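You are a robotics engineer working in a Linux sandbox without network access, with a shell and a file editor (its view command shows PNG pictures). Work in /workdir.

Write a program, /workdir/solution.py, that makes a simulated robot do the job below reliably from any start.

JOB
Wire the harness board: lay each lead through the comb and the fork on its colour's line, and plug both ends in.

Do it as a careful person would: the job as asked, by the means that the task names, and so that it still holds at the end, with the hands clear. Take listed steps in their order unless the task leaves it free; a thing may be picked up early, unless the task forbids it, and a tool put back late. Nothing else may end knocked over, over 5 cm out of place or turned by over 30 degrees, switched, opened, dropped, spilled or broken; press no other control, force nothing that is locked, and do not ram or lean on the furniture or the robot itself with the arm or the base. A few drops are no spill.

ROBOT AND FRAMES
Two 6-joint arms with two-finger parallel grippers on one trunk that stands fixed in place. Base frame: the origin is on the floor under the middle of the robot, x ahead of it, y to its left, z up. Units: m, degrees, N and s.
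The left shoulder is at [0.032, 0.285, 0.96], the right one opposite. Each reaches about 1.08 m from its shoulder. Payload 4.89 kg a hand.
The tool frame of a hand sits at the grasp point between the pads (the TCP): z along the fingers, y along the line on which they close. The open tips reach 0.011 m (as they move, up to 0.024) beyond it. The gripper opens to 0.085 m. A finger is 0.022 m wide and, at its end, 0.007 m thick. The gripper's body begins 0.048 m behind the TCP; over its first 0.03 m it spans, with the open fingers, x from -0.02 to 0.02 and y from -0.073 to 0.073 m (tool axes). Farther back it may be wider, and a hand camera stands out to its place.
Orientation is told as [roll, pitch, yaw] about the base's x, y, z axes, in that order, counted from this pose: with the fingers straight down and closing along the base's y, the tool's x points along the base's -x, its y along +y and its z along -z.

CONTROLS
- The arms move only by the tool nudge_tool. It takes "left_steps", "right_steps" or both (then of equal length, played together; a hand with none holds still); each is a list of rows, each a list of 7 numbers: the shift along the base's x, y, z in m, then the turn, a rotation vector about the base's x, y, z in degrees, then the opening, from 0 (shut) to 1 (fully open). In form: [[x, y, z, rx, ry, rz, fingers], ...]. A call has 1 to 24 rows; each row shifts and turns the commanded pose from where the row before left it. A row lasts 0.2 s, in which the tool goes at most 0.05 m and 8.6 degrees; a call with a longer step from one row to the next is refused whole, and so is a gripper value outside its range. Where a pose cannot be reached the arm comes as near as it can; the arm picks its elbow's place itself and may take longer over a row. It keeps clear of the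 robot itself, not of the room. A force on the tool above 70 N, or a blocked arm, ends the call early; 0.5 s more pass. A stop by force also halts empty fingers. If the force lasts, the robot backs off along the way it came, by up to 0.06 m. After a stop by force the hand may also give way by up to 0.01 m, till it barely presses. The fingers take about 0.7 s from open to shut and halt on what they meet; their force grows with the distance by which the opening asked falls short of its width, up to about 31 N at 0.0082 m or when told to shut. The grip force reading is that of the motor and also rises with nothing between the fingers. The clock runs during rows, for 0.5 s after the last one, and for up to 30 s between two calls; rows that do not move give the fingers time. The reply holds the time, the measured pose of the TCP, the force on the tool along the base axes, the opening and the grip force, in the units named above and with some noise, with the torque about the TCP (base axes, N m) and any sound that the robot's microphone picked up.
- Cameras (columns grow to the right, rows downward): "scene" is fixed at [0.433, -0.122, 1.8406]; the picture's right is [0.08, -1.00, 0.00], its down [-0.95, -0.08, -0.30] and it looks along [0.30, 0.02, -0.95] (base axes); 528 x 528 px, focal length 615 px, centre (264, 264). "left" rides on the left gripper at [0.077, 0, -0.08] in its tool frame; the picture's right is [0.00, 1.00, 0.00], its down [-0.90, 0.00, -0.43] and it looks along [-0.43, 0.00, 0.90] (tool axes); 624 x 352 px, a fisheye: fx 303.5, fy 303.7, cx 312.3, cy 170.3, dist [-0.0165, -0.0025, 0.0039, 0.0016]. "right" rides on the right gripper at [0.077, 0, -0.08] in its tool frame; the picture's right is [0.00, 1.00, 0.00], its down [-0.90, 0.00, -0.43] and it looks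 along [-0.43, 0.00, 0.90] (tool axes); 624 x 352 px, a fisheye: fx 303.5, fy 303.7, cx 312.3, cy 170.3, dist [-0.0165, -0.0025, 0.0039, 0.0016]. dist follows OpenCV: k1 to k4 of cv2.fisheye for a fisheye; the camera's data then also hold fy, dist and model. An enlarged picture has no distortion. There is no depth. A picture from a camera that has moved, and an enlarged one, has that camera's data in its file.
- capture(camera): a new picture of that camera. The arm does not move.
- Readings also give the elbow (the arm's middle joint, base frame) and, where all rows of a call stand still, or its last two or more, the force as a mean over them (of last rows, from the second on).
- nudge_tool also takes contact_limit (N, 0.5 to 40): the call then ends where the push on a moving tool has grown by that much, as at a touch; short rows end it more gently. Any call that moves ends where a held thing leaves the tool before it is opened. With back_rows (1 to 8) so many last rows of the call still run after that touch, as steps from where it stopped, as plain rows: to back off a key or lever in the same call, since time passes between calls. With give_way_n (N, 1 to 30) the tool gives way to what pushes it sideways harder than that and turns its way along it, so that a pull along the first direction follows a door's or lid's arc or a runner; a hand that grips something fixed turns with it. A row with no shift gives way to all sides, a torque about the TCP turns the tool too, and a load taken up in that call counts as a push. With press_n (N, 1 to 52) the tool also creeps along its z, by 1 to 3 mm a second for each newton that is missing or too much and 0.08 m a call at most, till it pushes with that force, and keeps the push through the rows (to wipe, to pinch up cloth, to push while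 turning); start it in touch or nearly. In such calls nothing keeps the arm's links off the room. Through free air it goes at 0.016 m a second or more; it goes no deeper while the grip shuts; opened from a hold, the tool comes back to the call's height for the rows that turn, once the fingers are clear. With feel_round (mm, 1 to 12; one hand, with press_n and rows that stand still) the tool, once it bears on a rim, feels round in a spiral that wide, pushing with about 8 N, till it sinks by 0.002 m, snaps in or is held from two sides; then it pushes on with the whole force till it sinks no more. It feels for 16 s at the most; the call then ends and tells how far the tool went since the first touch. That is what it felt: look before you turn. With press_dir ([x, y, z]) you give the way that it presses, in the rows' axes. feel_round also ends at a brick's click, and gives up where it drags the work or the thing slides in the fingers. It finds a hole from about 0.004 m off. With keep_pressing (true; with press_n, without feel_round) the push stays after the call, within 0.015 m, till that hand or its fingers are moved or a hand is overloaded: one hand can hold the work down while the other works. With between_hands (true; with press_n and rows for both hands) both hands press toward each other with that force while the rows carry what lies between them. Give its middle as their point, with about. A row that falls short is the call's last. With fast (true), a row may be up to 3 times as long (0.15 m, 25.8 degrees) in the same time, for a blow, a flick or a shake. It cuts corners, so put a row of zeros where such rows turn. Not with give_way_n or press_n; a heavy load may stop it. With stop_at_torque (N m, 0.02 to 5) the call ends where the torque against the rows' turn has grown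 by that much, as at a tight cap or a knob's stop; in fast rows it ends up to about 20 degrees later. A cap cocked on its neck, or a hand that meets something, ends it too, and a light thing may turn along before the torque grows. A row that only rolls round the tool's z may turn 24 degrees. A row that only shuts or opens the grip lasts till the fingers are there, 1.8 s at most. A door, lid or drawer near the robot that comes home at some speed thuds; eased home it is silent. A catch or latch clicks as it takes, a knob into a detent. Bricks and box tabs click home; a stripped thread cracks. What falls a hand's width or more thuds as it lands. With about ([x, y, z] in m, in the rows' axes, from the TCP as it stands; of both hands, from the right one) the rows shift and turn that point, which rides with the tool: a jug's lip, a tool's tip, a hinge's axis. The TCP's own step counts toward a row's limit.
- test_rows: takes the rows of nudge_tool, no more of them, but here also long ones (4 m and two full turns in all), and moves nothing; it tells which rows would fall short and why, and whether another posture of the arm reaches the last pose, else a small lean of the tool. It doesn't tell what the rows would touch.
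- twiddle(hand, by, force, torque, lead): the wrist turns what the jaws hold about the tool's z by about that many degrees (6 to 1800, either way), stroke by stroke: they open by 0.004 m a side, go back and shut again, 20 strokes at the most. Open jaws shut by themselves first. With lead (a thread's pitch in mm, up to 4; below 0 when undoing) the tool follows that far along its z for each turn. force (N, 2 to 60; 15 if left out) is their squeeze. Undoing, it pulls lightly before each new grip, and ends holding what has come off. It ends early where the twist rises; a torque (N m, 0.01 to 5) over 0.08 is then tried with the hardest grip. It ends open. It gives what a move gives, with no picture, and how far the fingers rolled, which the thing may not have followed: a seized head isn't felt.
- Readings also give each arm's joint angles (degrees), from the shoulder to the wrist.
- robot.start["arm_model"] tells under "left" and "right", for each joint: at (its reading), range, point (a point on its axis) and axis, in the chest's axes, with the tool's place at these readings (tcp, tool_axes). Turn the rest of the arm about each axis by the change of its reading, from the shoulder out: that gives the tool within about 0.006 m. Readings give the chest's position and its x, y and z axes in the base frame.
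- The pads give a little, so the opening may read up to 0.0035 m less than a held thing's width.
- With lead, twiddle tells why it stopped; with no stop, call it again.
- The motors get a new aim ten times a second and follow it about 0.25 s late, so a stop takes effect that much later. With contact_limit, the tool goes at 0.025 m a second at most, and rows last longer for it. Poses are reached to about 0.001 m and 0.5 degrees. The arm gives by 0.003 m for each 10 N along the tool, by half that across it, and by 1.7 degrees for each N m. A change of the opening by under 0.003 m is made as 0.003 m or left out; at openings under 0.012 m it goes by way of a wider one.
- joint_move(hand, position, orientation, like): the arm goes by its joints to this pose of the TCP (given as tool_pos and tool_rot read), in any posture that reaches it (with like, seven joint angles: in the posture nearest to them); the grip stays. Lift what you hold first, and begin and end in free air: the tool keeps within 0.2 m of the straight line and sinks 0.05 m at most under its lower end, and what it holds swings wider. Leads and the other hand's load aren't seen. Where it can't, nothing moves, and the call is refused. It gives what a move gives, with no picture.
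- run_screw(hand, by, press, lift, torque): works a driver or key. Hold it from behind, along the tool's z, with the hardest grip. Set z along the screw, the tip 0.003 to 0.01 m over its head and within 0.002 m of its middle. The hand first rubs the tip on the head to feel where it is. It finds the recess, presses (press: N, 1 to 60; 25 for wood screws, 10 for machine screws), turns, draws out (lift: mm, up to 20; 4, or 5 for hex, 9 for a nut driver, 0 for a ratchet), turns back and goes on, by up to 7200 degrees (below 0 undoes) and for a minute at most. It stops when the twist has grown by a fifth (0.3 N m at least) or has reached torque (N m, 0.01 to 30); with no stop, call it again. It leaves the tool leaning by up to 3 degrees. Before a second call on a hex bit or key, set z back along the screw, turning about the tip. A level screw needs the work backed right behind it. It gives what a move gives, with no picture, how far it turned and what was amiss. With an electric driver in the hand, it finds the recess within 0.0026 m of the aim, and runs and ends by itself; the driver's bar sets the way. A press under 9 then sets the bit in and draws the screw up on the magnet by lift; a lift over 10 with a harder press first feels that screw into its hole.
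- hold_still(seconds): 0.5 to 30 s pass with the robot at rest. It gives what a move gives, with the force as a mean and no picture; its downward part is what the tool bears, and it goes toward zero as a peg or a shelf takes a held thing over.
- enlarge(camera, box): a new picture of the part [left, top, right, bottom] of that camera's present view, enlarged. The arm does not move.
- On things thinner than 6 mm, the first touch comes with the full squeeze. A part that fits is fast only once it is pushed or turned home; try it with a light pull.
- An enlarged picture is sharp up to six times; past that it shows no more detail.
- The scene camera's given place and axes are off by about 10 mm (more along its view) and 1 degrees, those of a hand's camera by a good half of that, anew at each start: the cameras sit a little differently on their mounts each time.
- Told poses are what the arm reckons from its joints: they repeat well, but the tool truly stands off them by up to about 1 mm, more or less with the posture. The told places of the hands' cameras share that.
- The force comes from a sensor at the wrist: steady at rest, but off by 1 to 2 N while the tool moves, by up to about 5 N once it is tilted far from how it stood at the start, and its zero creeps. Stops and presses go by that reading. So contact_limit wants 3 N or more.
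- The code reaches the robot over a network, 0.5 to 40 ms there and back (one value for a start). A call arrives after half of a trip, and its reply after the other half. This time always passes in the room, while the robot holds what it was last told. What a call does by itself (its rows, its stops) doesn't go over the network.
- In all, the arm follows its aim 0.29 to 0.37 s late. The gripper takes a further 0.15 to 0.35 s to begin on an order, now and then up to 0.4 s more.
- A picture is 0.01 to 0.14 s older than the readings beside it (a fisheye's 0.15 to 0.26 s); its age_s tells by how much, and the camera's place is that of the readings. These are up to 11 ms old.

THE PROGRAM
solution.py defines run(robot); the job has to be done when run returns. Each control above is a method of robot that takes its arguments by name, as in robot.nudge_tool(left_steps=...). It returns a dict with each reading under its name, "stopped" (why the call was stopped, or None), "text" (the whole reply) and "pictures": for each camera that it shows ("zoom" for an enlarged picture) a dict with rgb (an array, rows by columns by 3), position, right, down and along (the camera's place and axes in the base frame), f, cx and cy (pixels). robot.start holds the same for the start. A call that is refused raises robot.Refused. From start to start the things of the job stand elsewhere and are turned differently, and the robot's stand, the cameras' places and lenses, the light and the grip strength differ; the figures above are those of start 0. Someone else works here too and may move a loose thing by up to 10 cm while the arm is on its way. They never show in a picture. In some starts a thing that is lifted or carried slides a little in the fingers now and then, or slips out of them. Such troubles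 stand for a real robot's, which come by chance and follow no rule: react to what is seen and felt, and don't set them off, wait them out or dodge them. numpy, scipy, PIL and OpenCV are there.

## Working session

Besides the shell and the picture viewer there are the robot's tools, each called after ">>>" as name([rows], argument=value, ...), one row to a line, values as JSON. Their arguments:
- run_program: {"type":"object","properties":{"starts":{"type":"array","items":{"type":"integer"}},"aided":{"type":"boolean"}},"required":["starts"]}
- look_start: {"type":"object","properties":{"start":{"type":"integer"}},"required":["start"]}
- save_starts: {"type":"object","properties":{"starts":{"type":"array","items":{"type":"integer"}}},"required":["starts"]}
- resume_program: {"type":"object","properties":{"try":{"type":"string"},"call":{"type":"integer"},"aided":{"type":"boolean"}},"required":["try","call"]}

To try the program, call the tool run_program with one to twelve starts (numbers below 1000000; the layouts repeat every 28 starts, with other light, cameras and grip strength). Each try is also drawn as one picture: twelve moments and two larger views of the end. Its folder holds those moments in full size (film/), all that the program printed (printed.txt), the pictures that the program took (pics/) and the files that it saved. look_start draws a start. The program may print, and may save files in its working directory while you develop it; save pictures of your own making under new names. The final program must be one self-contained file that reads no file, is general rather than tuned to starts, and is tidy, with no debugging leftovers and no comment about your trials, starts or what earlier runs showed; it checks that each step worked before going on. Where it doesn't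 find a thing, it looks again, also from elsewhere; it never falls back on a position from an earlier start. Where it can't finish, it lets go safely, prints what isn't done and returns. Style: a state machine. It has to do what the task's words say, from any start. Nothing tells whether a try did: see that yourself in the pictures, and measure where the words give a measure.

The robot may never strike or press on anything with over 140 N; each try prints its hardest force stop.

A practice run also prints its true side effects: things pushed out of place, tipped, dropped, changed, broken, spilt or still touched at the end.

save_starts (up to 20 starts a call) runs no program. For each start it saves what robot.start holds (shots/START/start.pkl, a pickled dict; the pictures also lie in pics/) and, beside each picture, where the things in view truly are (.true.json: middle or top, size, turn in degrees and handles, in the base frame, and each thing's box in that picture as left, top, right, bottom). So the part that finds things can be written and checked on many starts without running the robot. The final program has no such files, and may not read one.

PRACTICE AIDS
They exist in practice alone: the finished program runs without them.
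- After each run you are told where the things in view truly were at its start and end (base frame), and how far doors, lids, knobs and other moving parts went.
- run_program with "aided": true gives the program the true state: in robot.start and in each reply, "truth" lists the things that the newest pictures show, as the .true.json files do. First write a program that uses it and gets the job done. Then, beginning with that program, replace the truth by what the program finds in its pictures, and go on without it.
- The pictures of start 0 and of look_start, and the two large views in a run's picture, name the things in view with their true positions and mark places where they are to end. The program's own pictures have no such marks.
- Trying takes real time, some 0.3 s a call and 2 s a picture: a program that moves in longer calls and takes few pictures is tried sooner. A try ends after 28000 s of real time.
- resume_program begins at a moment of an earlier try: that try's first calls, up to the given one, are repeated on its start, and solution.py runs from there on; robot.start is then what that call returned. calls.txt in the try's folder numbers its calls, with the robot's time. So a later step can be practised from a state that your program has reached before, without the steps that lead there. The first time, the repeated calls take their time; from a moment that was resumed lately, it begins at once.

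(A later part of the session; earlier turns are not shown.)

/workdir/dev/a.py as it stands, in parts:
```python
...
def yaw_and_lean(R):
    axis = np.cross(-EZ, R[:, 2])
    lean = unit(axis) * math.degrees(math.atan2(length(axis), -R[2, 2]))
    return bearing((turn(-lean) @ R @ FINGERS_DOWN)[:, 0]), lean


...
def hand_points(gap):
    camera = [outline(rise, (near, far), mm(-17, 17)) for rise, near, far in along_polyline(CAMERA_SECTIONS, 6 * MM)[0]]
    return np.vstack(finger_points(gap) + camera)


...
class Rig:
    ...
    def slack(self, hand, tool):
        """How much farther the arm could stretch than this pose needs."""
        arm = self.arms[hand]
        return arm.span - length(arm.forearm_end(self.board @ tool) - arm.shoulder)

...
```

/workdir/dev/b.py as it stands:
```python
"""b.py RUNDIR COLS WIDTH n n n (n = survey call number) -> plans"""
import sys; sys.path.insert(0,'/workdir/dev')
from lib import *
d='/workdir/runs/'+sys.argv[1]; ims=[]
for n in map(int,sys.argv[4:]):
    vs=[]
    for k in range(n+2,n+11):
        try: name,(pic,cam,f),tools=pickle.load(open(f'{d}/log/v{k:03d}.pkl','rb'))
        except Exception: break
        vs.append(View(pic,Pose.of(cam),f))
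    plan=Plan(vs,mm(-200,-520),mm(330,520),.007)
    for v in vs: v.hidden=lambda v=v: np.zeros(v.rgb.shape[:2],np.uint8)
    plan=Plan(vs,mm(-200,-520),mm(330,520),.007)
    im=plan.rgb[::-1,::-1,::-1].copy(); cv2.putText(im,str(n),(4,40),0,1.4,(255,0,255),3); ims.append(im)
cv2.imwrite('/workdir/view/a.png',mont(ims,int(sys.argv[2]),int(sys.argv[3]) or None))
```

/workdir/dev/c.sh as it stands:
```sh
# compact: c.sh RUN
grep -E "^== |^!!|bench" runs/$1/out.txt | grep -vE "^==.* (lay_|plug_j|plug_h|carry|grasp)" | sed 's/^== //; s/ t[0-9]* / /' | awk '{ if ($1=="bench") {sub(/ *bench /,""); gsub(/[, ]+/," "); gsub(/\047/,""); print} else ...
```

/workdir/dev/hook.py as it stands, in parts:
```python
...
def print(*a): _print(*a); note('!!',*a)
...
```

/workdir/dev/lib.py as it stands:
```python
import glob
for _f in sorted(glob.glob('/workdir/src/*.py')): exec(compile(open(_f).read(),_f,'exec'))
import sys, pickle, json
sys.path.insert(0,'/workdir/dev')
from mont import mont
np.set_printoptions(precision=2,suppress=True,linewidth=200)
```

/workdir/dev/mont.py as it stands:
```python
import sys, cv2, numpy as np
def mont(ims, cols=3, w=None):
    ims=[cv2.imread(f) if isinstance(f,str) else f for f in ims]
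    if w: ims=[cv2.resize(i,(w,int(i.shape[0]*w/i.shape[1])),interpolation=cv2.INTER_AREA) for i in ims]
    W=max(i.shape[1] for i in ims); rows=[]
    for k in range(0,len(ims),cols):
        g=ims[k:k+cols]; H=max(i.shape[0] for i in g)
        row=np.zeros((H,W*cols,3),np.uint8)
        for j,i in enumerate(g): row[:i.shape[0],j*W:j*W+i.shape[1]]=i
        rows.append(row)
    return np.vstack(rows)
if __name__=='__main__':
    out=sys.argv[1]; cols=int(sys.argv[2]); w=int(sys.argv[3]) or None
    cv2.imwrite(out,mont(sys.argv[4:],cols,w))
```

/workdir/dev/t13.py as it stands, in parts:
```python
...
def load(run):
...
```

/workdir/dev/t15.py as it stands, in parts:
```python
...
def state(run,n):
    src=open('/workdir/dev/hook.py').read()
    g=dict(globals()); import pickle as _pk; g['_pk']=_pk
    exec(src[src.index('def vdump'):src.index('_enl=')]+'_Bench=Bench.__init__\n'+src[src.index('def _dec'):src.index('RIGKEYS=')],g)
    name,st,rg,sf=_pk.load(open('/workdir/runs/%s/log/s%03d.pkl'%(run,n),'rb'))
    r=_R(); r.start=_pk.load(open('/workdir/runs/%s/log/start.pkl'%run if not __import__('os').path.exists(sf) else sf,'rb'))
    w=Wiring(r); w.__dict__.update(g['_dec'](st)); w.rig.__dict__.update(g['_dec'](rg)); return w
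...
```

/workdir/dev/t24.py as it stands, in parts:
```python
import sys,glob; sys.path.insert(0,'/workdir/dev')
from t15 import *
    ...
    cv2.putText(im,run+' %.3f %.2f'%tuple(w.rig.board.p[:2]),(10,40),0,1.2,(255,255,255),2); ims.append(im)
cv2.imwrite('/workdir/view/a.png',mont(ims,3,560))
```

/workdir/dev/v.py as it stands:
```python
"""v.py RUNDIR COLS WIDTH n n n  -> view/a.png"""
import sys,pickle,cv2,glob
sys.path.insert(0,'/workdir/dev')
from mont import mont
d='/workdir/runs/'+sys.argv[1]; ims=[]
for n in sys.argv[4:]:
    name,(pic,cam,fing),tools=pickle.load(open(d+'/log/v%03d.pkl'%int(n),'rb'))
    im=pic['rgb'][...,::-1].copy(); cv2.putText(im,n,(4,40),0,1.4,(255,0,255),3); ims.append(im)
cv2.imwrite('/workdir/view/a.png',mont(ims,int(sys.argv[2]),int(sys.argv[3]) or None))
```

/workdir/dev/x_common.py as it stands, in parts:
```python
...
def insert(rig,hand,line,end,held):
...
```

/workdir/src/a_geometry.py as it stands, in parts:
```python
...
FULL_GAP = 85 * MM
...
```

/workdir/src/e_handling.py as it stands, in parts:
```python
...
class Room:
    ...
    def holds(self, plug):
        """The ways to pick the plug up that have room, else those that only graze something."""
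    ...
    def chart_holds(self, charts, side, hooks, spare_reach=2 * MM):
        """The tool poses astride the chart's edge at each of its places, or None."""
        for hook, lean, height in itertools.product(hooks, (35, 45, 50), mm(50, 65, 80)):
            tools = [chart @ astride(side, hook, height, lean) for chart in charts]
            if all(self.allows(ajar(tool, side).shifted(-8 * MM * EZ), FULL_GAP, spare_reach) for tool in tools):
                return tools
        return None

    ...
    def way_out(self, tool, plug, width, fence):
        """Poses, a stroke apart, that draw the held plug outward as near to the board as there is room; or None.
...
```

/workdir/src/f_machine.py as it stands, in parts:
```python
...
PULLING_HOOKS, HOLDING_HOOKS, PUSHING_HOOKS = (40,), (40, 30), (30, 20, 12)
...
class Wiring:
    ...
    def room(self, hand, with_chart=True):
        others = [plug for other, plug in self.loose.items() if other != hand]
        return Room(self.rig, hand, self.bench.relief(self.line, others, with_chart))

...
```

View /workdir/runs/048_start10/film.png

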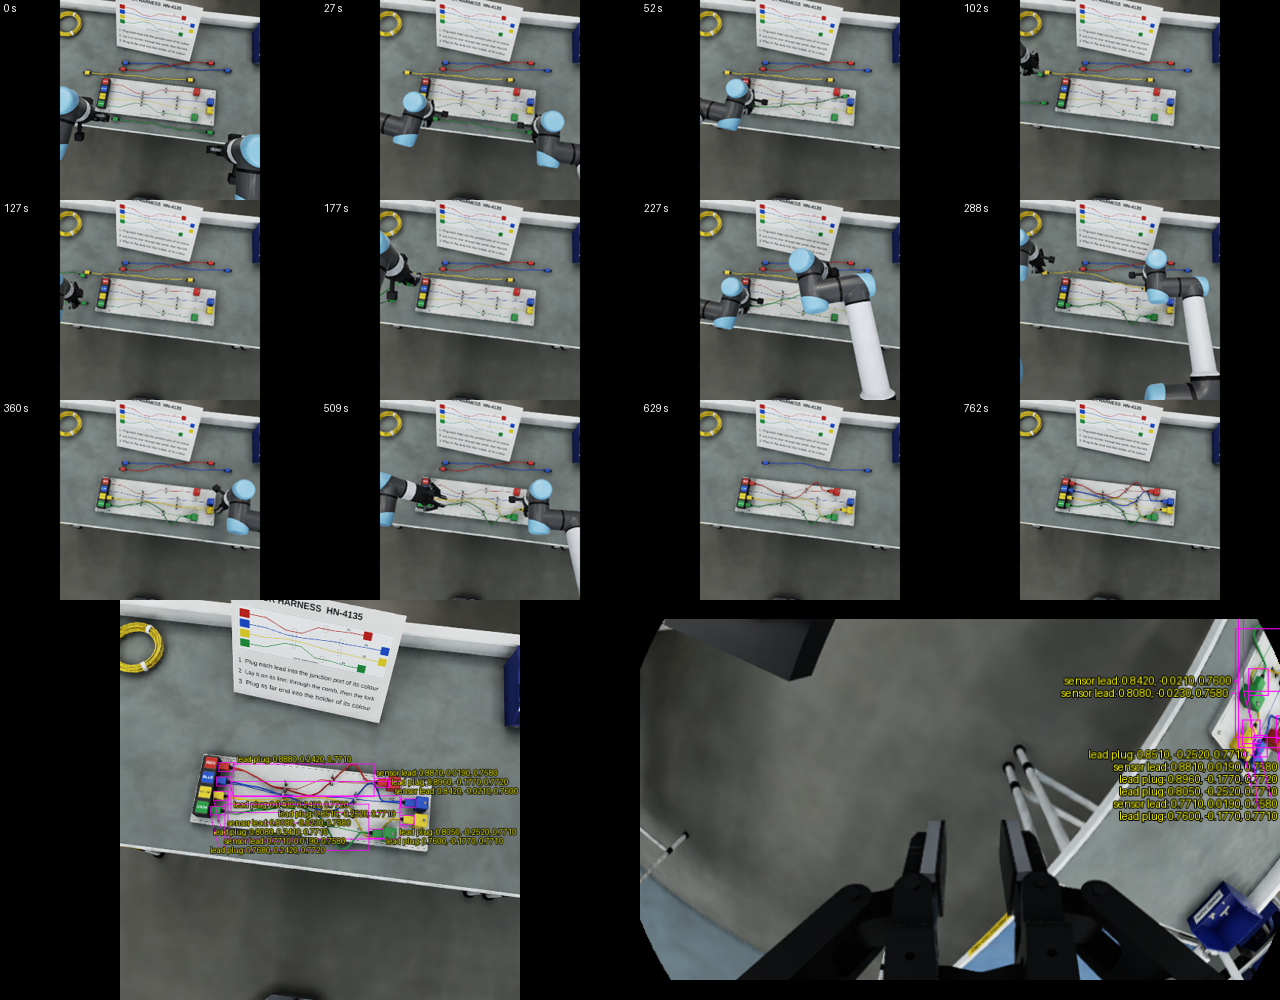

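```bash
cd /workdir; cat > dev/end.py <<'EOF'
"""end.py RUN [cols] -> last inspection close-up of each start"""
import sys,glob,cv2
sys.path.insert(0,'/workdir/dev')
from mont import mont
ims=[]
for d in sorted(glob.glob('/workdir/runs/%s_start*'%sys.argv[1]),key=lambda d:int(d.split('start')[1])):
    fs=sorted(glob.glob(d+'/pics/*_zoom.png'),key=lambda f:int(f.split('/')[-1].split('_')[0]))
    im=cv2.imread(fs[-int(sys.argv[3]) if len(sys.argv)>3 else -1]); cv2.putText(im,d.split('start')[1],(4,50),0,1.8,(255,0,255),4); ims.append(im)
cv2.imwrite('/workdir/view/a.png',mont(ims,int(sys.argv[2]) if len(sys.argv)>2 else 4,480))
EOF
python3 dev/end.py 048 4; python3 -c "
import cv2; print(cv2.imread('/workdir/view/a.png').shape)"
```

```text
(1440, 1920, 3)
```

View /workdir/view/a.png

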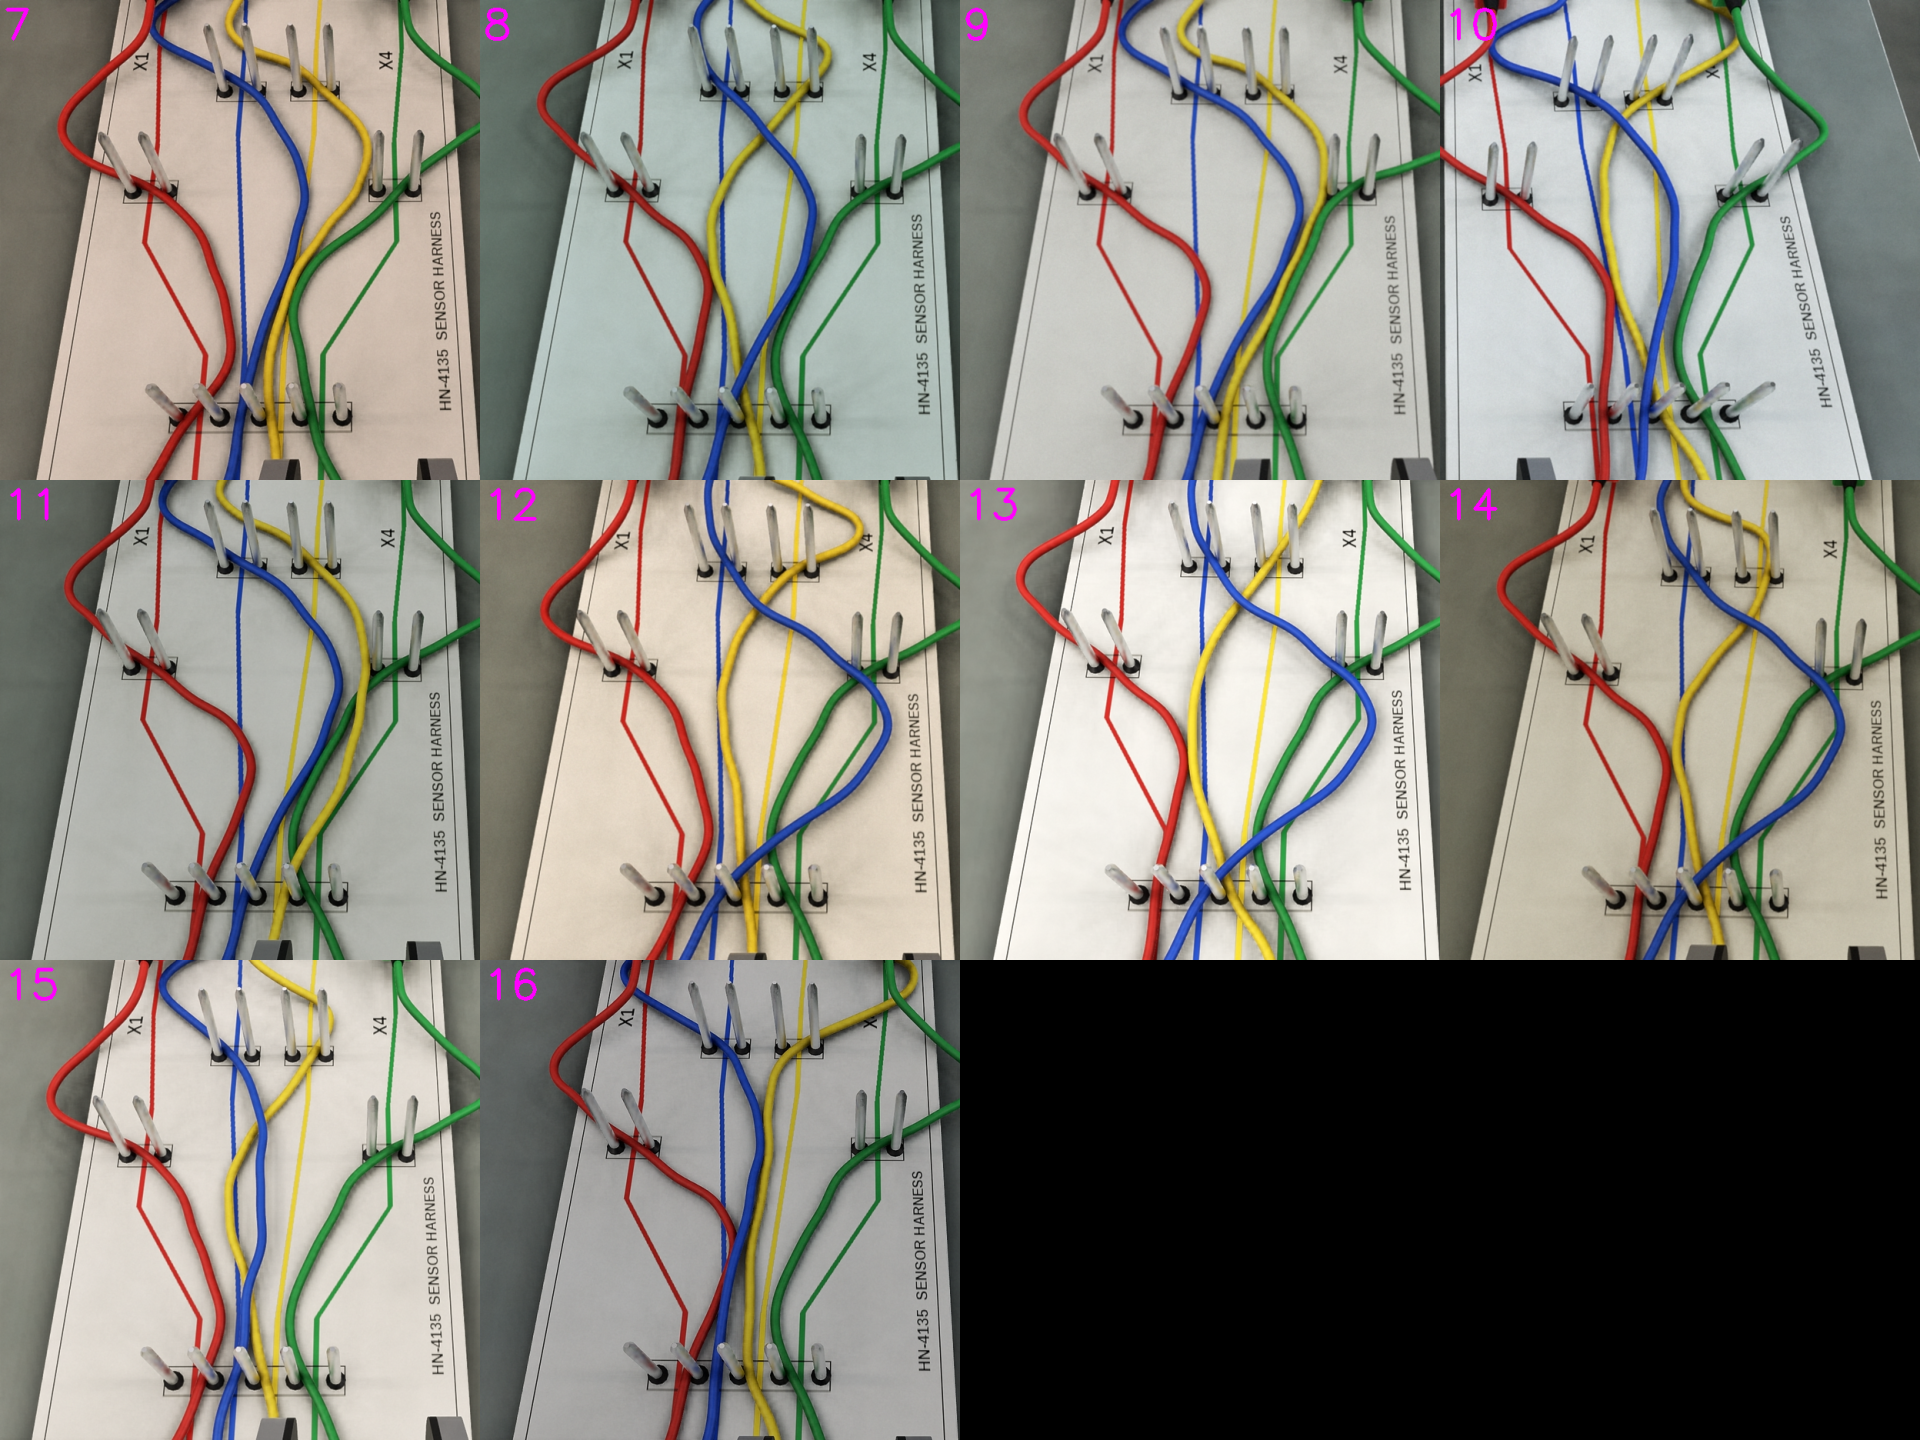

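```bash
cd /workdir; mkdir -p dev/src_048; cp src/*.py dev/src_048/; for r in 037_start31 037_start61; do echo "=== $r"; bash dev/c.sh $r 420 | head -40; done; ls runs | grep -E '_start(3|5|31|33|59|61|87|89)$' | tr '\n' ' '
```

```text
=== 037_start31
n0 find_board | n2 calibrate | n14 survey | {red: ([[254 287 81] [152 -181 -87]] 0.0) blue: ([[180 264 81] [189 -292 -108]] 1.0) yellow: ([[125 251 93] [145 -314 -87]] 0.0) green: ([[-104 174 90] [-115 -316 -90]] 0.0)} chart [228. 10. 1.1] [red]
n24 look green| n27 relocate green| n34 look green| n76 survey green| {red: ([[254 287 81] [152 -181 -84]] 0.0) blue: ([[180 264 84] [189 -292 -108]] 1.0) yellow: ([[125 251 90] [145 -314 -87]] 0.0)} chart [228. 10. 1.1] [red]
n86 look yellow| n89 relocate yellow| n96 look yellow| n99 survey yellow| {red: ([[254 287 81] [151 -181 -87]] 0.6) blue: ([[180 264 84] [188 -292 -108]] 1.6) yellow: ([[82 226 96] [146 -332 -87]] 0.0)} chart [228. 10. 1.1] [red]
n109 look yellow| n149 survey yellow| {red: ([[254 287 81] [151 -181 -87]] 0.0) blue: ([[180 264 81] [188 -292 -108]] 1.0)} chart [228. 10. 1.1] [red]
n159 look red| n161 unsnag red| n168 survey red| {red: ([[133 293 99] [150 -189 -84]] 0.0)} chart [177. 13.5 14.5] [red]
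{red: ([[135 283 99] [151 -191 -84]] 0.0) blue: ([[126 257 114] [189 -291 -99]] 2.0)} chart [176.5 12. 14. ] [red]
n191 look red| n193 unsnag red| n193 slide_chart red| n198 survey red| {red: ([[128 141 90] [169 -311 -54]] 0.0) blue: ([[112 207 81] [198 -339 -99]] 1.0)} chart [ 203.5 -128. 27.5] [red]
n208 look red| n210 unsnag red| n210 draw_out red| !! red: the cord has not come out of the chart's foot| n241 recover red| n241 survey red| {red: ([[124 235 87] [166 -250 -87]] 0.0) blue: ([[106 221 87] [200 -334 -81]] 1.0)} chart [ 202.5 -119.5 28.5] [red blue]
n251 look red| n253 unsnag red| n253 draw_out red| !! red: the cord has not come out of the chart's foot| n267 recover red| n270 survey red| {red: ([[139 238 81] [165 -244 -78]] 0.0) blue: ([[107 227 87] [200 -330 -78]] 1.0)} chart [ 201. -114. 27.7] [red blue]
n280 look red| n282 unsnag red| n282 draw_out red| !! red: the cord has not come out of the chart's foot| n296 recover red| n299 survey red| {red: ([[138 244 87] [164 -239 -78]] 0.0) blue: ([[106 229 90] [199 -326 -78]] 1.0)} chart [ 200.5 -109. 26.9] [red blue]
n309 look red| n311 unsnag red| n311 draw_out red| !! red: the cord has not come out of the chart's foot| n336 recover red| n336 survey red| {red: ([[137 275 75] [150 -204 -87]] 0.0) blue: ([[107 236 90] [198 -319 -78]] 1.0)} chart [ 199. -100.5 27.4] [red blue]
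n346 look red| n348 unsnag red| n348 draw_out red| !! red: the cord has not come out of the chart's foot| n371 recover red| n374 survey red| {red: ([[119 301 87] [132 -180 -84]] 0.3) blue: ([[106 230 87] [201 -320 -72]] 1.3)} chart [196.5 -97.5 25.4] [red]
n384 look red| n386 unsnag red| n386 draw_out red| n421 survey red| {red: ([[118 459 84] [106 -20 -90]] 0.0) blue: ([[106 234 84] [200 -319 -72]] 1.0)} chart [186. -99. 20.5] []
n431 slide_chart | n436 survey | {red: ([[118 458 84] [106 -20 -90]] 0.0) blue: ([[106 234 84] [200 -319 -72]] 1.0)} chart [228. -49. 8.3] []
n446 slide_chart | n450 survey | {red: ([[118 459 84] [106 -20 -90]] 0.0) blue: ([[106 234 84] [200 -319 -72]] 1.3)} chart [218. 9.5 3.6] []
n460 look red| n463 relocate red| n470 look red| !! red: the cord has come out of a slot| n513 recover red| n517 survey red| {red: ([[72 -162 -81]] 0.0) blue: ([[106 234 84] [200 -319 -72]] 2.6)} chart [218. 9.5 3.6] []
n527 look red| !! red: the cord has come out of a slot| !! red: the cord has come out of a slot| !! red: the cord has come out of a slot| n618 recover red| n622 survey red| {red: ([[57 -161 -96]] 0.0) blue: ([[106 234 84] [200 -319 -72]] 2.6)} chart [218. 9.5 3.6] []
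n632 look red| n634 relocate red| n641 look red| n643 relocate red| !! red: a plug lies where it cannot be taken| n643 recover red| n643 survey red| {red: ([[74 -148 -93]] 0.0) blue: ([[106 234 84] [200 -319 -72]] 2.6)} chart [218. 9.5 3.6] []
n653 tug red| n661 survey red| {red: ([[61 -86 -93]] 0.0) blue: ([[106 234 84] [200 -319 -72]] 0.6)} chart [218. 9.5 3.6] []
n671 look red| n673 relocate red| !! red: the fingers have missed a plug| n676 recover red| n679 survey red| {red: ([[40 -90 -90]] 0.0) blue: ([[106 234 84] [200 -319 -72]] 0.6)} chart [218. 9.5 3.6] []
n689 look red| n691 relocate red| !! red: a plug lies where it cannot be taken| n691 recover red| n691 survey red| {red: ([[40 -90 -90]] 0.0) blue: ([[106 234 84] [200 -319 -72]] 0.6)} chart [218. 9.5 3.6] []
n701 look blue| n704 relocate blue| n711 look blue| n714 relocate blue| n721 look blue| n723 survey blue| {red: ([[37 -94 -90]] 1.6) blue: ([[14 236 -150] [131 -275 -84]] 0.6)} chart [218. 9.5 3.6] []
n733 look blue| n736 unplug blue| !! blue: the fingers have missed a plug| n740 recover blue| n746 survey blue| {red: ([[37 -94 -90]] 1.6) blue: ([[20 236 -150] [131 -275 -84]] 0.6)} chart [218. 9.5 3.6] []
n756 look blue| n760 relocate blue| !! blue: a plug lies where it cannot be taken| n760 recover blue| 
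=== 037_start61
n0 find_board | n2 calibrate | n14 survey | {red: ([[164 222 90] [166 -267 -90]] 0.0) blue: ([[202 275 96] [251 -285 -96]] 0.0) yellow: ([[100 383 96] [139 -180 -84]] 0.0) green: ([[-125 348 90] [-127 -142 -90]] 0.0)} chart [264.5 17. -13.2] [blue]
n24 look green| n68 survey green| {red: ([[164 222 90] [166 -267 -90]] 0.0) blue: ([[202 275 96] [251 -285 -96]] 0.0) yellow: ([[100 383 96] [139 -180 -87]] 0.0)} chart [264.5 17. -13.2] [blue]
n78 look yellow| n118 survey yellow| {red: ([[164 222 90] [166 -267 -90]] 0.0) blue: ([[202 275 96] [251 -285 -96]] 0.0)} chart [264.5 17. -13.2] [blue]
n128 look red| !! red: the plug has slid to the fingertips| n168 recover red| n172 survey red| {red: ([[64 -167 -114]] 0.0) blue: ([[202 275 96] [251 -285 -96]] 0.6)} chart [264.5 17. -13.2] [blue]
n182 look red| n218 survey red| {blue: ([[202 275 96] [251 -285 -96]] 0.0)} chart [264.5 17. -13.2] [blue]
n228 look blue| n230 unsnag blue| n237 survey blue| {blue: ([[203 262 90] [156 -293 -111]] 0.0)} chart [226.5 0.5 -19.8] [blue]
n247 look blue| n249 unsnag blue| n249 slide_chart blue| n254 survey blue| {blue: ([[232 336 42] [175 -176 -78]] 0.0)} chart [228. 109. -32.5] [blue]
n264 look blue| n266 unsnag blue| n266 draw_out blue| !! blue: a plug lies where it cannot be taken| n266 recover blue| n269 survey blue| {blue: ([[232 337 42] [175 -176 -78]] 0.0)} chart [228. 109. -32.5] [blue]
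n279 tug blue| !! blue: a cord lies where it cannot be taken| n279 recover blue| n279 survey blue| {blue: ([[232 336 42] [175 -176 -78]] 0.0)} chart [228. 109. -32.5] [blue]
n289 look blue| n291 unsnag blue| n291 draw_out blue| !! blue: a plug lies where it cannot be taken| n291 recover blue| n294 survey blue| {blue: ([[232 336 42] [175 -176 -78]] 0.0)} chart [228. 109. -32.5] [blue]
n304 tug blue| !! blue: a cord lies where it cannot be taken| n304 recover blue| n304 survey blue| {blue: ([[232 336 42] [175 -176 -78]] 0.0)} chart [228. 109. -32.5] [blue]
n314 look blue| n316 unsnag blue| n316 draw_out blue| !! blue: a plug lies where it cannot be taken| n316 recover blue| n319 survey blue| {blue: ([[232 336 42] [175 -176 -78]] 0.0)} chart [228. 109. -32.5] [blue]
n329 tug blue| !! blue: a cord lies where it cannot be taken| n329 recover blue| n329 survey blue| {blue: ([[232 337 42] [175 -176 -78]] 0.0)} chart [228. 109. -32.5] [blue]
n339 look blue| n341 unsnag blue| n341 draw_out blue| !! blue: a plug lies where it cannot be taken| n341 recover blue| n344 survey blue| {blue: ([[232 336 42] [175 -176 -78]] 0.0)} chart [228. 109. -32.5] [blue]
n354 tug blue| !! blue: a cord lies where it cannot be taken| n354 recover blue| n354 survey blue| {blue: ([[232 336 42] [175 -176 -78]] 0.0)} chart [228. 109. -32.5] [blue]
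n364 look blue| n366 unsnag blue| n366 draw_out blue| !! blue: a plug lies where it cannot be taken| n366 recover blue| n369 survey blue| {blue: ([[232 336 42] [175 -176 -78]] 0.0)} chart [228. 109. -32.5] [blue]
n379 tug blue| !! blue: a cord lies where it cannot be taken| n379 recover blue| n379 survey blue| {blue: ([[232 336 42] [175 -176 -78]] 0.0)} chart [228. 109. -32.5] [blue]
n389 look blue| n391 unsnag blue| n391 draw_out blue| !! blue: a plug lies where it cannot be taken| n391 recover blue| n394 survey blue| {blue: ([[232 337 42] [175 -176 -78]] 0.0)} chart [228. 109. -32.5] [blue]
n404 tug blue| !! blue: a cord lies where it cannot be taken| n404 recover blue| n404 survey blue| {blue: ([[232 336 42] [175 -176 -78]] 0.0)} chart [228. 109. -32.5] [blue]
n414 slide_chart | n419 survey | {blue: ([[211 299 78] [232 -249 -96]] 0.0)} chart [259. 47.5 -16.5] [blue]
n429 slide_chart | n433 survey | {blue: ([[211 299 78] [238 -247 -93]] 0.0)} chart [260. 50. -16.2] [blue]
n443 slide_chart | n447 survey | {blue: ([[211 300 78] [242 -243 -90]] 0.0)} chart [260. 53. -15.9] [blue]
n457 slide_chart | n461 survey | {blue: ([[211 300 78] [246 -239 -87]] 0.0)} chart [260.5 56. -15.8] [blue]
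n471 slide_chart | n475 survey | {blue: ([[211 301 78] [251 -234 -87]] 0.0)} chart [261. 58.5 -15.6] [blue]
n485 slide_chart | n489 survey | {blue: ([[211 301 78] [254 -229 -84]] 0.0)} chart [261. 62.5 -15.6] [blue]
n499 slide_chart | n503 survey | {blue: ([[212 302 75] [257 -226 -81]] 0.0)} chart [261.5 64.5 -15.5] [blue]
n513 slide_chart | n517 survey | {blue: ([[212 303 72] [260 -221 -78]] 0.0)} chart [261. 68.5 -15.6] [blue]
n527 slide_chart | n531 survey | {blue: ([[212 306 69] [263 -215 -78]] 0.0)} chart [262. 71. -15.3] [blue]
n541 slide_chart | n545 survey | {blue: ([[212 306 69] [265 -211 -75]] 0.0)} chart [262. 74. -15.3] [blue]
n555 slide_chart | n559 survey | {blue: ([[213 306 69] [269 -206 -75]] 0.0)} chart [262.5 77. -15.2] [blue]
n569 slide_chart | n573 survey | {blue: ([[213 306 69] [273 -200 -75]] 0.0)} chart [263.5 79.5 -14.9] [blue]
n583 slide_chart | n587 survey | {blue: ([[213 306 66] [277 -194 -69]] 0.0)} chart [263. 82. -14.8] [blue]
n597 inspect | !! Not wired: blue| !! The wiring chart is not back in its place.| 
009_start3 009_start5 016_start3 016_start5 017_start3 017_start5 018_start3 018_start5 019_start3 019_start5 020_start3 020_start5 025_start3 025_start5 026_start3 026_start5 027_start5 028_start3 028_start5 031_start3 032_start3 032_start5 033_start5 034_start5 035_start5 036_start3 036_start31 036_start33 036_start5 037_start31 037_start59 037_start61 037_start87 040_start87 041_start87 042_start87 043_start87 044_start3 045_start87 046_start87 
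```

```bash
cd /workdir; for r in 035_start5 036_start3 036_start31 036_start33 036_start5 037_start59 037_start87; do echo "=== $r: $(tail -1 runs/$r/printed.txt)"; grep -E '^(== n[0-9]+ t[0-9]+ (unsnag|draw_out|slide_chart|tug)|!!)' runs/$r/out.txt | sed 's/^== //; s/ t[0-9]* / /' | cut -c1-60 | grep -v unsnag | tr '\n' '|' | cut -c1-700; echo; done; ls view dev; ls shots | tr '\n' ' '
```

```text
=== 035_start5: 

=== 036_start3: All four leads are wired.
n181 slide_chart red|n198 draw_out red|n327 draw_out blue|n359 slide_chart blue|n375 draw_out blue|n405 slide_chart |n472 slide_chart |!! All four leads are wired.|

=== 036_start31: red: a cord lies where it cannot be taken
!! yellow: the plug does not sit properly in the fingers|n279 slide_chart red|n296 draw_out red|!! red: the cord has not come out of the chart's foot|!! blue: a plug lies where it cannot be taken|n377 draw_out red|!! red: a plug lies where it cannot be taken|n390 tug blue|!! blue: a cord lies where it cannot be taken|n402 draw_out red|!! red: a plug lies where it cannot be taken|!! blue: a plug lies where it cannot be taken|n434 tug red|!! red: a cord lies where it cannot be taken|

=== 036_start33: All four leads are wired.
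n196 slide_chart blue|n213 draw_out blue|n255 slide_chart |!! All four leads are wired.|

=== 036_start5: All four leads are wired.
n202 slide_chart blue|n220 draw_out blue|n263 slide_chart |!! All four leads are wired.|

=== 037_start59: All four leads are wired.
n183 slide_chart red|n200 draw_out red|n273 slide_chart |n301 slide_chart |!! All four leads are wired.|

=== 037_start87: Not wired: red
n197 slide_chart red|n214 draw_out red|n275 slide_chart |n290 slide_chart |!! red: the cord has come out of a slot|!! red: the cord has come out of a slot|!! red: the cord has come out of a slot|!! red: the cord has come out of a slot|!! red: the cord has come out of a slot|!! red: the cord has come out of a slot|!! red: the cord has come out of a slot|!! red: the cord has come out of a slot|!! red: the cord has come out of a slot|!! red: the cord has come out of a slot|!! red: the cord has come out of a slot|!! red: the cord has come out of a slot|!! Not wired: red|

dev:
a.py
b.py
b_.py
ba0.pkl
ba0.py
ba1.pkl
ba1.py
base.py
boards.pkl
c.sh
e1.py
e2.py
e3.py
ed.py
end.py
ends.py
hook.py
lib.py
mk.sh
mont.py
ov.py
pics.py
rec.py
replay.py
s.sh
show.py
sn.py
snaps.py
src_017
src_018
src_024
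src_033
src_037
src_048
st1.py
st2.py
state.pkl
state13.pkl
state3.pkl
t1.py
t10.py
t11.py
t12.py
t13.py
t14.py
t15.py
t16.py
t17.py
t18.py
t19.py
t2.py
t20.py
t21.py
t22.py
t23.pkl
t23.py
t24.py
t3.py
t4.py
t5.py
t6.py
t7.py
t8.py
t9.py
v.py
x1.py
x10.py
x11.py
x12.py
x13.py
x14.py
x15.py
x16.py
x17.py
x18.py
x19.py
x19h.py
x2.py
x20.py
x21.py
x21h.py
x22.py
x3.py
x4.py
x5.py
x6.py
x7.py
x8.py
x9.py
x_common.py

view:
a.png
b.png
c.png
m0.png
m1.png
m2.png
0 1 10 11 12 13 14 15 16 17 18 19 2 20 21 22 23 24 25 26 27 28 29 3 4 5 6 7 8 9 
```

```bash
cd /workdir; python3 dev/b.py 037_start61 2 900 218 237 254 404; cp view/a.png view/b.png; python3 dev/v.py 037_start61 4 450 230 249 266 ; cp view/a.png view/c.png; cat dev/x17.py; ls shots/5 shots/5/pics; python3 -c "
import json;d=json.load(open('/workdir/shots/5/pics/000_scene.true.json'))
for t in (d if isinstance(d,list) else d.get('things',d)): print(t)" | cut -c1-260
```

```text
_mv3=Rig.move
_k=[0]
def _m(s,paths,gaps=None,**k):
    r=_mv3(s,paths,gaps,**k)
    if k.get('step')==3*MM and k.get('loaded'):
        _k[0]+=1
        if _k[0]%2==0: snap(s,'d',('scene',))
    return r
Rig.move=_m
shots/5:
pics
start.pkl

shots/5/pics:
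000_left.json
000_left.png
000_left.true.json
000_right.json
000_right.png
000_right.true.json
000_scene.json
000_scene.png
000_scene.true.json
{'name': 'sensor lead', 'centre': [0.943, -0.073, 0.743], 'corners': [[0.944, -0.297, 0.747], [0.942, 0.15, 0.747], [0.942, 0.15, 0.747], [0.944, -0.297, 0.747]], 'top_z': 0.747, 'box': [188, 173, 398, 197]}
{'name': 'lead plug', 'centre': [0.942, 0.171, 0.747], 'size': [0.018, 0.014, 0.046], 'yaw': 0.0, 'tilt': 90, 'foot_top_z': [0.74, 0.754], 'box': [166, 191, 189, 202]}
{'name': 'lead plug', 'centre': [0.944, -0.318, 0.747], 'size': [0.018, 0.014, 0.046], 'yaw': -180.0, 'tilt': 90, 'foot_top_z': [0.74, 0.754], 'box': [398, 167, 420, 178]}
{'name': 'sensor lead', 'centre': [1.002, -0.056, 0.745], 'corners': [[1.029, -0.314, 0.75], [0.982, 0.204, 0.747], [0.982, 0.204, 0.747], [1.029, -0.314, 0.75]], 'top_z': 0.752, 'box': [162, 134, 401, 181]}
{'name': 'lead plug', 'centre': [0.98, 0.225, 0.747], 'size': [0.018, 0.014, 0.046], 'yaw': 5.0, 'tilt': 90, 'foot_top_z': [0.74, 0.754], 'box': [139, 176, 162, 188]}
{'name': 'lead plug', 'centre': [1.028, -0.335, 0.748], 'size': [0.018, 0.014, 0.046], 'yaw': 178.0, 'tilt': 85, 'foot_top_z': [0.739, 0.757], 'box': [400, 129, 422, 140]}
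{'name': 'sensor lead', 'centre': [0.898, 0.051, 0.743], 'corners': [[0.916, -0.209, 0.747], [0.879, 0.312, 0.747], [0.879, 0.312, 0.747], [0.916, -0.209, 0.747]], 'top_z': 0.747, 'box': [113, 190, 359, 233]}
{'name': 'lead plug', 'centre': [0.878, 0.333, 0.747], 'size': [0.018, 0.014, 0.046], 'yaw': 4.0, 'tilt': 90, 'foot_top_z': [0.74, 0.754], 'box': [91, 228, 114, 240]}
{'name': 'lead plug', 'centre': [0.918, -0.23, 0.747], 'size': [0.018, 0.014, 0.046], 'yaw': -176.0, 'tilt': 90, 'foot_top_z': [0.74, 0.754], 'box': [358, 183, 381, 194]}
{'name': 'sensor lead', 'centre': [0.652, 0.053, 0.743], 'corners': [[0.651, -0.17, 0.747], [0.653, 0.277, 0.747], [0.653, 0.277, 0.747], [0.651, -0.17, 0.747]], 'top_z': 0.747, 'box': [137, 316, 357, 340]}
{'name': 'lead plug', 'centre': [0.653, 0.298, 0.747], 'size': [0.018, 0.014, 0.046], 'yaw': 0.0, 'tilt': 90, 'foot_top_z': [0.74, 0.754], 'box': [117, 335, 138, 346]}
{'name': 'lead plug', 'centre': [0.651, -0.191, 0.747], 'size': [0.018, 0.014, 0.046], 'yaw': 180.0, 'tilt': 90, 'foot_top_z': [0.74, 0.754], 'box': [357, 310, 380, 321]}
```

View /workdir/view/b.png

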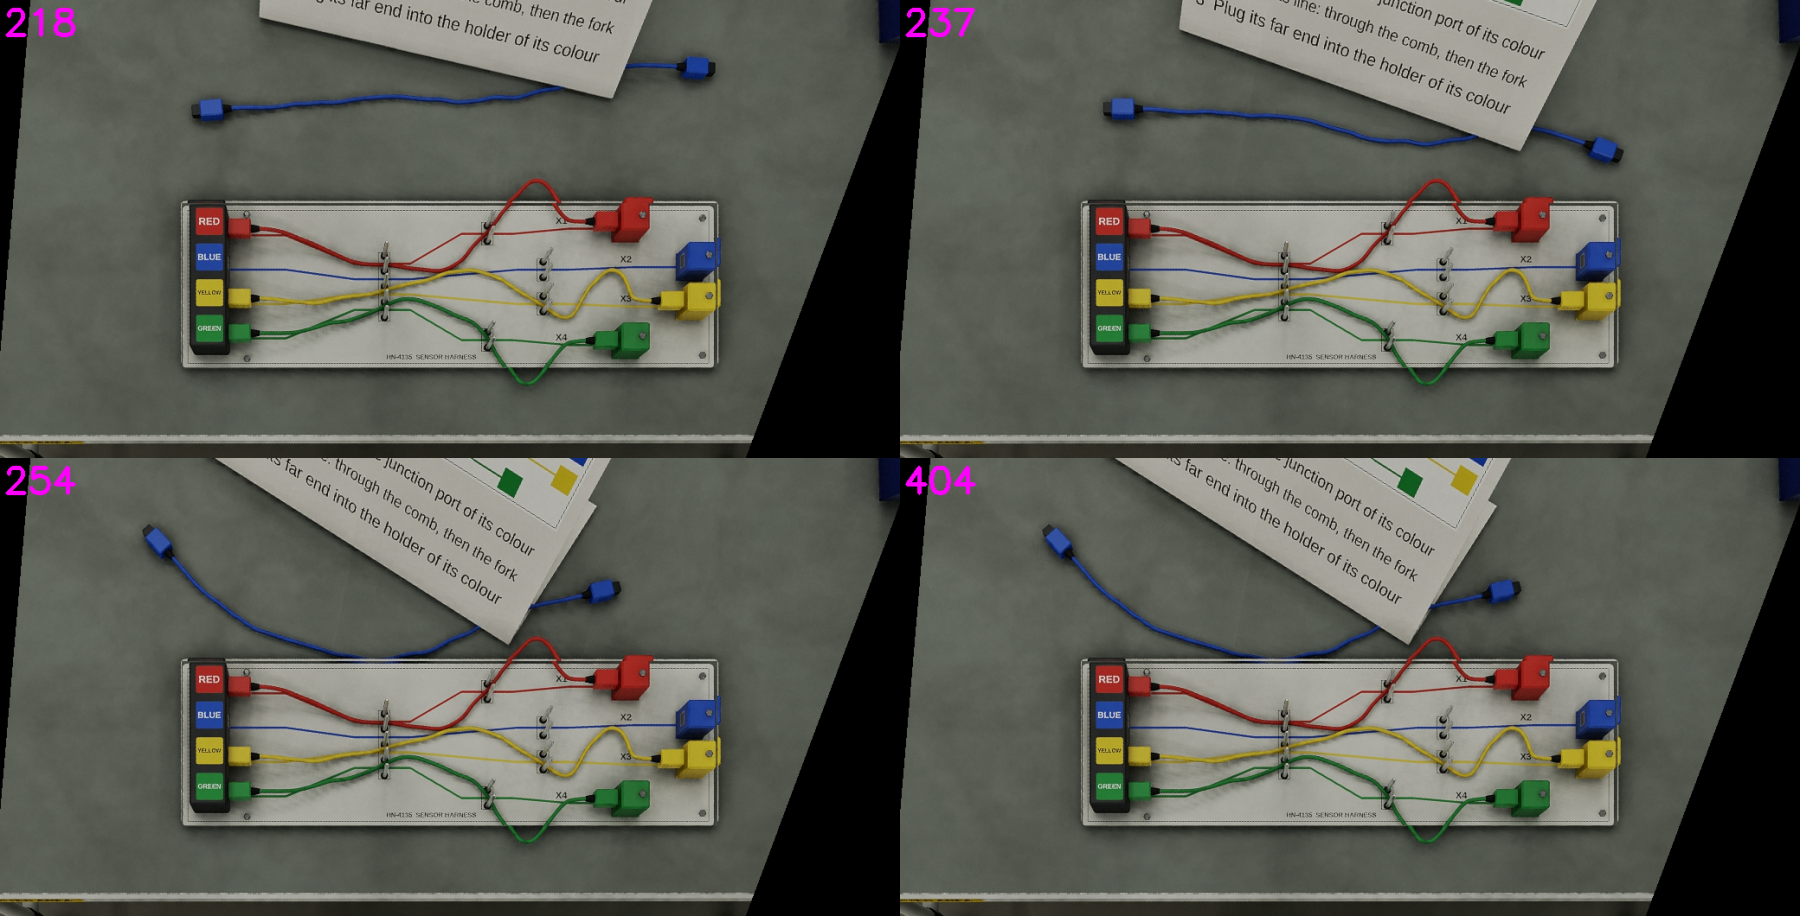

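```bash
cd /workdir; cat > /tmp/t.py <<'EOF'
import sys; sys.path.insert(0,'/workdir/dev')
exec(open('/workdir/dev/t15.py').read())
w=state('037_start61',266)
hand='right'; plug=w.loose[hand]; room=w.room(hand); far=w.room('left',with_chart=False)
print('board',w.rig.board.p,'plug',plug.p*1e3,plug.R.round(2))
stop=far.chart_holds([w.bench.chart],hand,HOLDING_HOOKS)[0]; print('stop',stop.p*1e3,yaw_and_lean(stop.R))
fence=KDTree(stop(hand_points(FULL_GAP)))
hs=room.holds(plug); print(len(hs))
for tool,width in hs[:60:3]:
    y,l=yaw_and_lean(tool.R); print(round(width*1e3),round(y),l.round(),'fence %.0f'%(1e3*fence.query(tool(hand_points(width)))[0].min()),'slack %.0f'%(1e3*w.rig.slack(hand,tool)), room.way_out(tool,plug,width,fence) is not None)
EOF
python3 /tmp/t.py; sed -n '/== n249/,/== n266 .* draw/p' runs/037_start61/out.txt | cut -c1-200
```

```text
board [ 0.78 -0.05  0.75] plug [ 175.13 -175.52   -4.01] [[-0.97  0.22  0.02]
 [-0.22 -0.97 -0.04]
 [ 0.01 -0.05  1.  ]]
stop [144.58 -41.98  41.26] (7.528807709151507, array([  4.59, -34.7 ,   0.  ]))
24
26 13 [ 3.  1. -0.] fence 2 slack 14 False
26 13 [ 4. -6.  0.] fence 1 slack 47 False
26 13 [ 4. -6.  0.] fence 3 slack 50 False
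26 13 [  6. -13.   0.] fence 1 slack 71 False
26 13 [  6. -13.   0.] fence 2 slack 68 False
26 12 [  9. -27.   0.] fence 1 slack 130 False
26 12 [  9. -27.   0.] fence 3 slack 133 False
26 12 [  9. -27.   0.] fence 1 slack 124 False
== n249 t304 unsnag blue
== n249 t304 slide_chart blue
       mv n250 r [ 145.9 -188.2   99.2] err [1.3 2.  0.6] F [-1.   2.   0.9] gap 84.7
       mv n251 r [ 181.5 -177.    40.6] err [-0.8 -0.7 -0.6] F [-0.8  1.4  1.2] gap 84.7
       mv n253 r [140.7 -49.9  41.7] err [ 0.2 -0.   0.5] F [-1.3  0.8  0.7] gap 85.1
       mv n254 r [103.  -70.5 140.1] err [ 0.3 -0.3 -0.5] F [-0.3  2.   0.3] gap 84.7
== n254 t325 survey blue
       mv n255 l [-397.5  550.3  298.4] err [ 0.3  0.4 -0.2] F [-0.1  0.  -0.1] gap 24.0 r [-398.2 -449.3  298.9] err [0.6 0.8 0.3] F [0.5 0.6 0.7] gap 25.5
   bench {'blue': ([[232, 336, 42], [175, -176, -78]], 0.0)} chart [228.  109.  -32.5] ['blue']
== n264 t329 look blue
       mv n265 r [ 171.5 -176.6   80.5] err [-0.6 -0.4  0.6] F [0.  0.8 0.7] gap 25.5
     best_plug_fit n266 [ 175.1 -175.5   -4.    -1.1    3.9 -167.1] share 0.92
== n266 t334 unsnag blue
== n266 t334 draw_out blue
```

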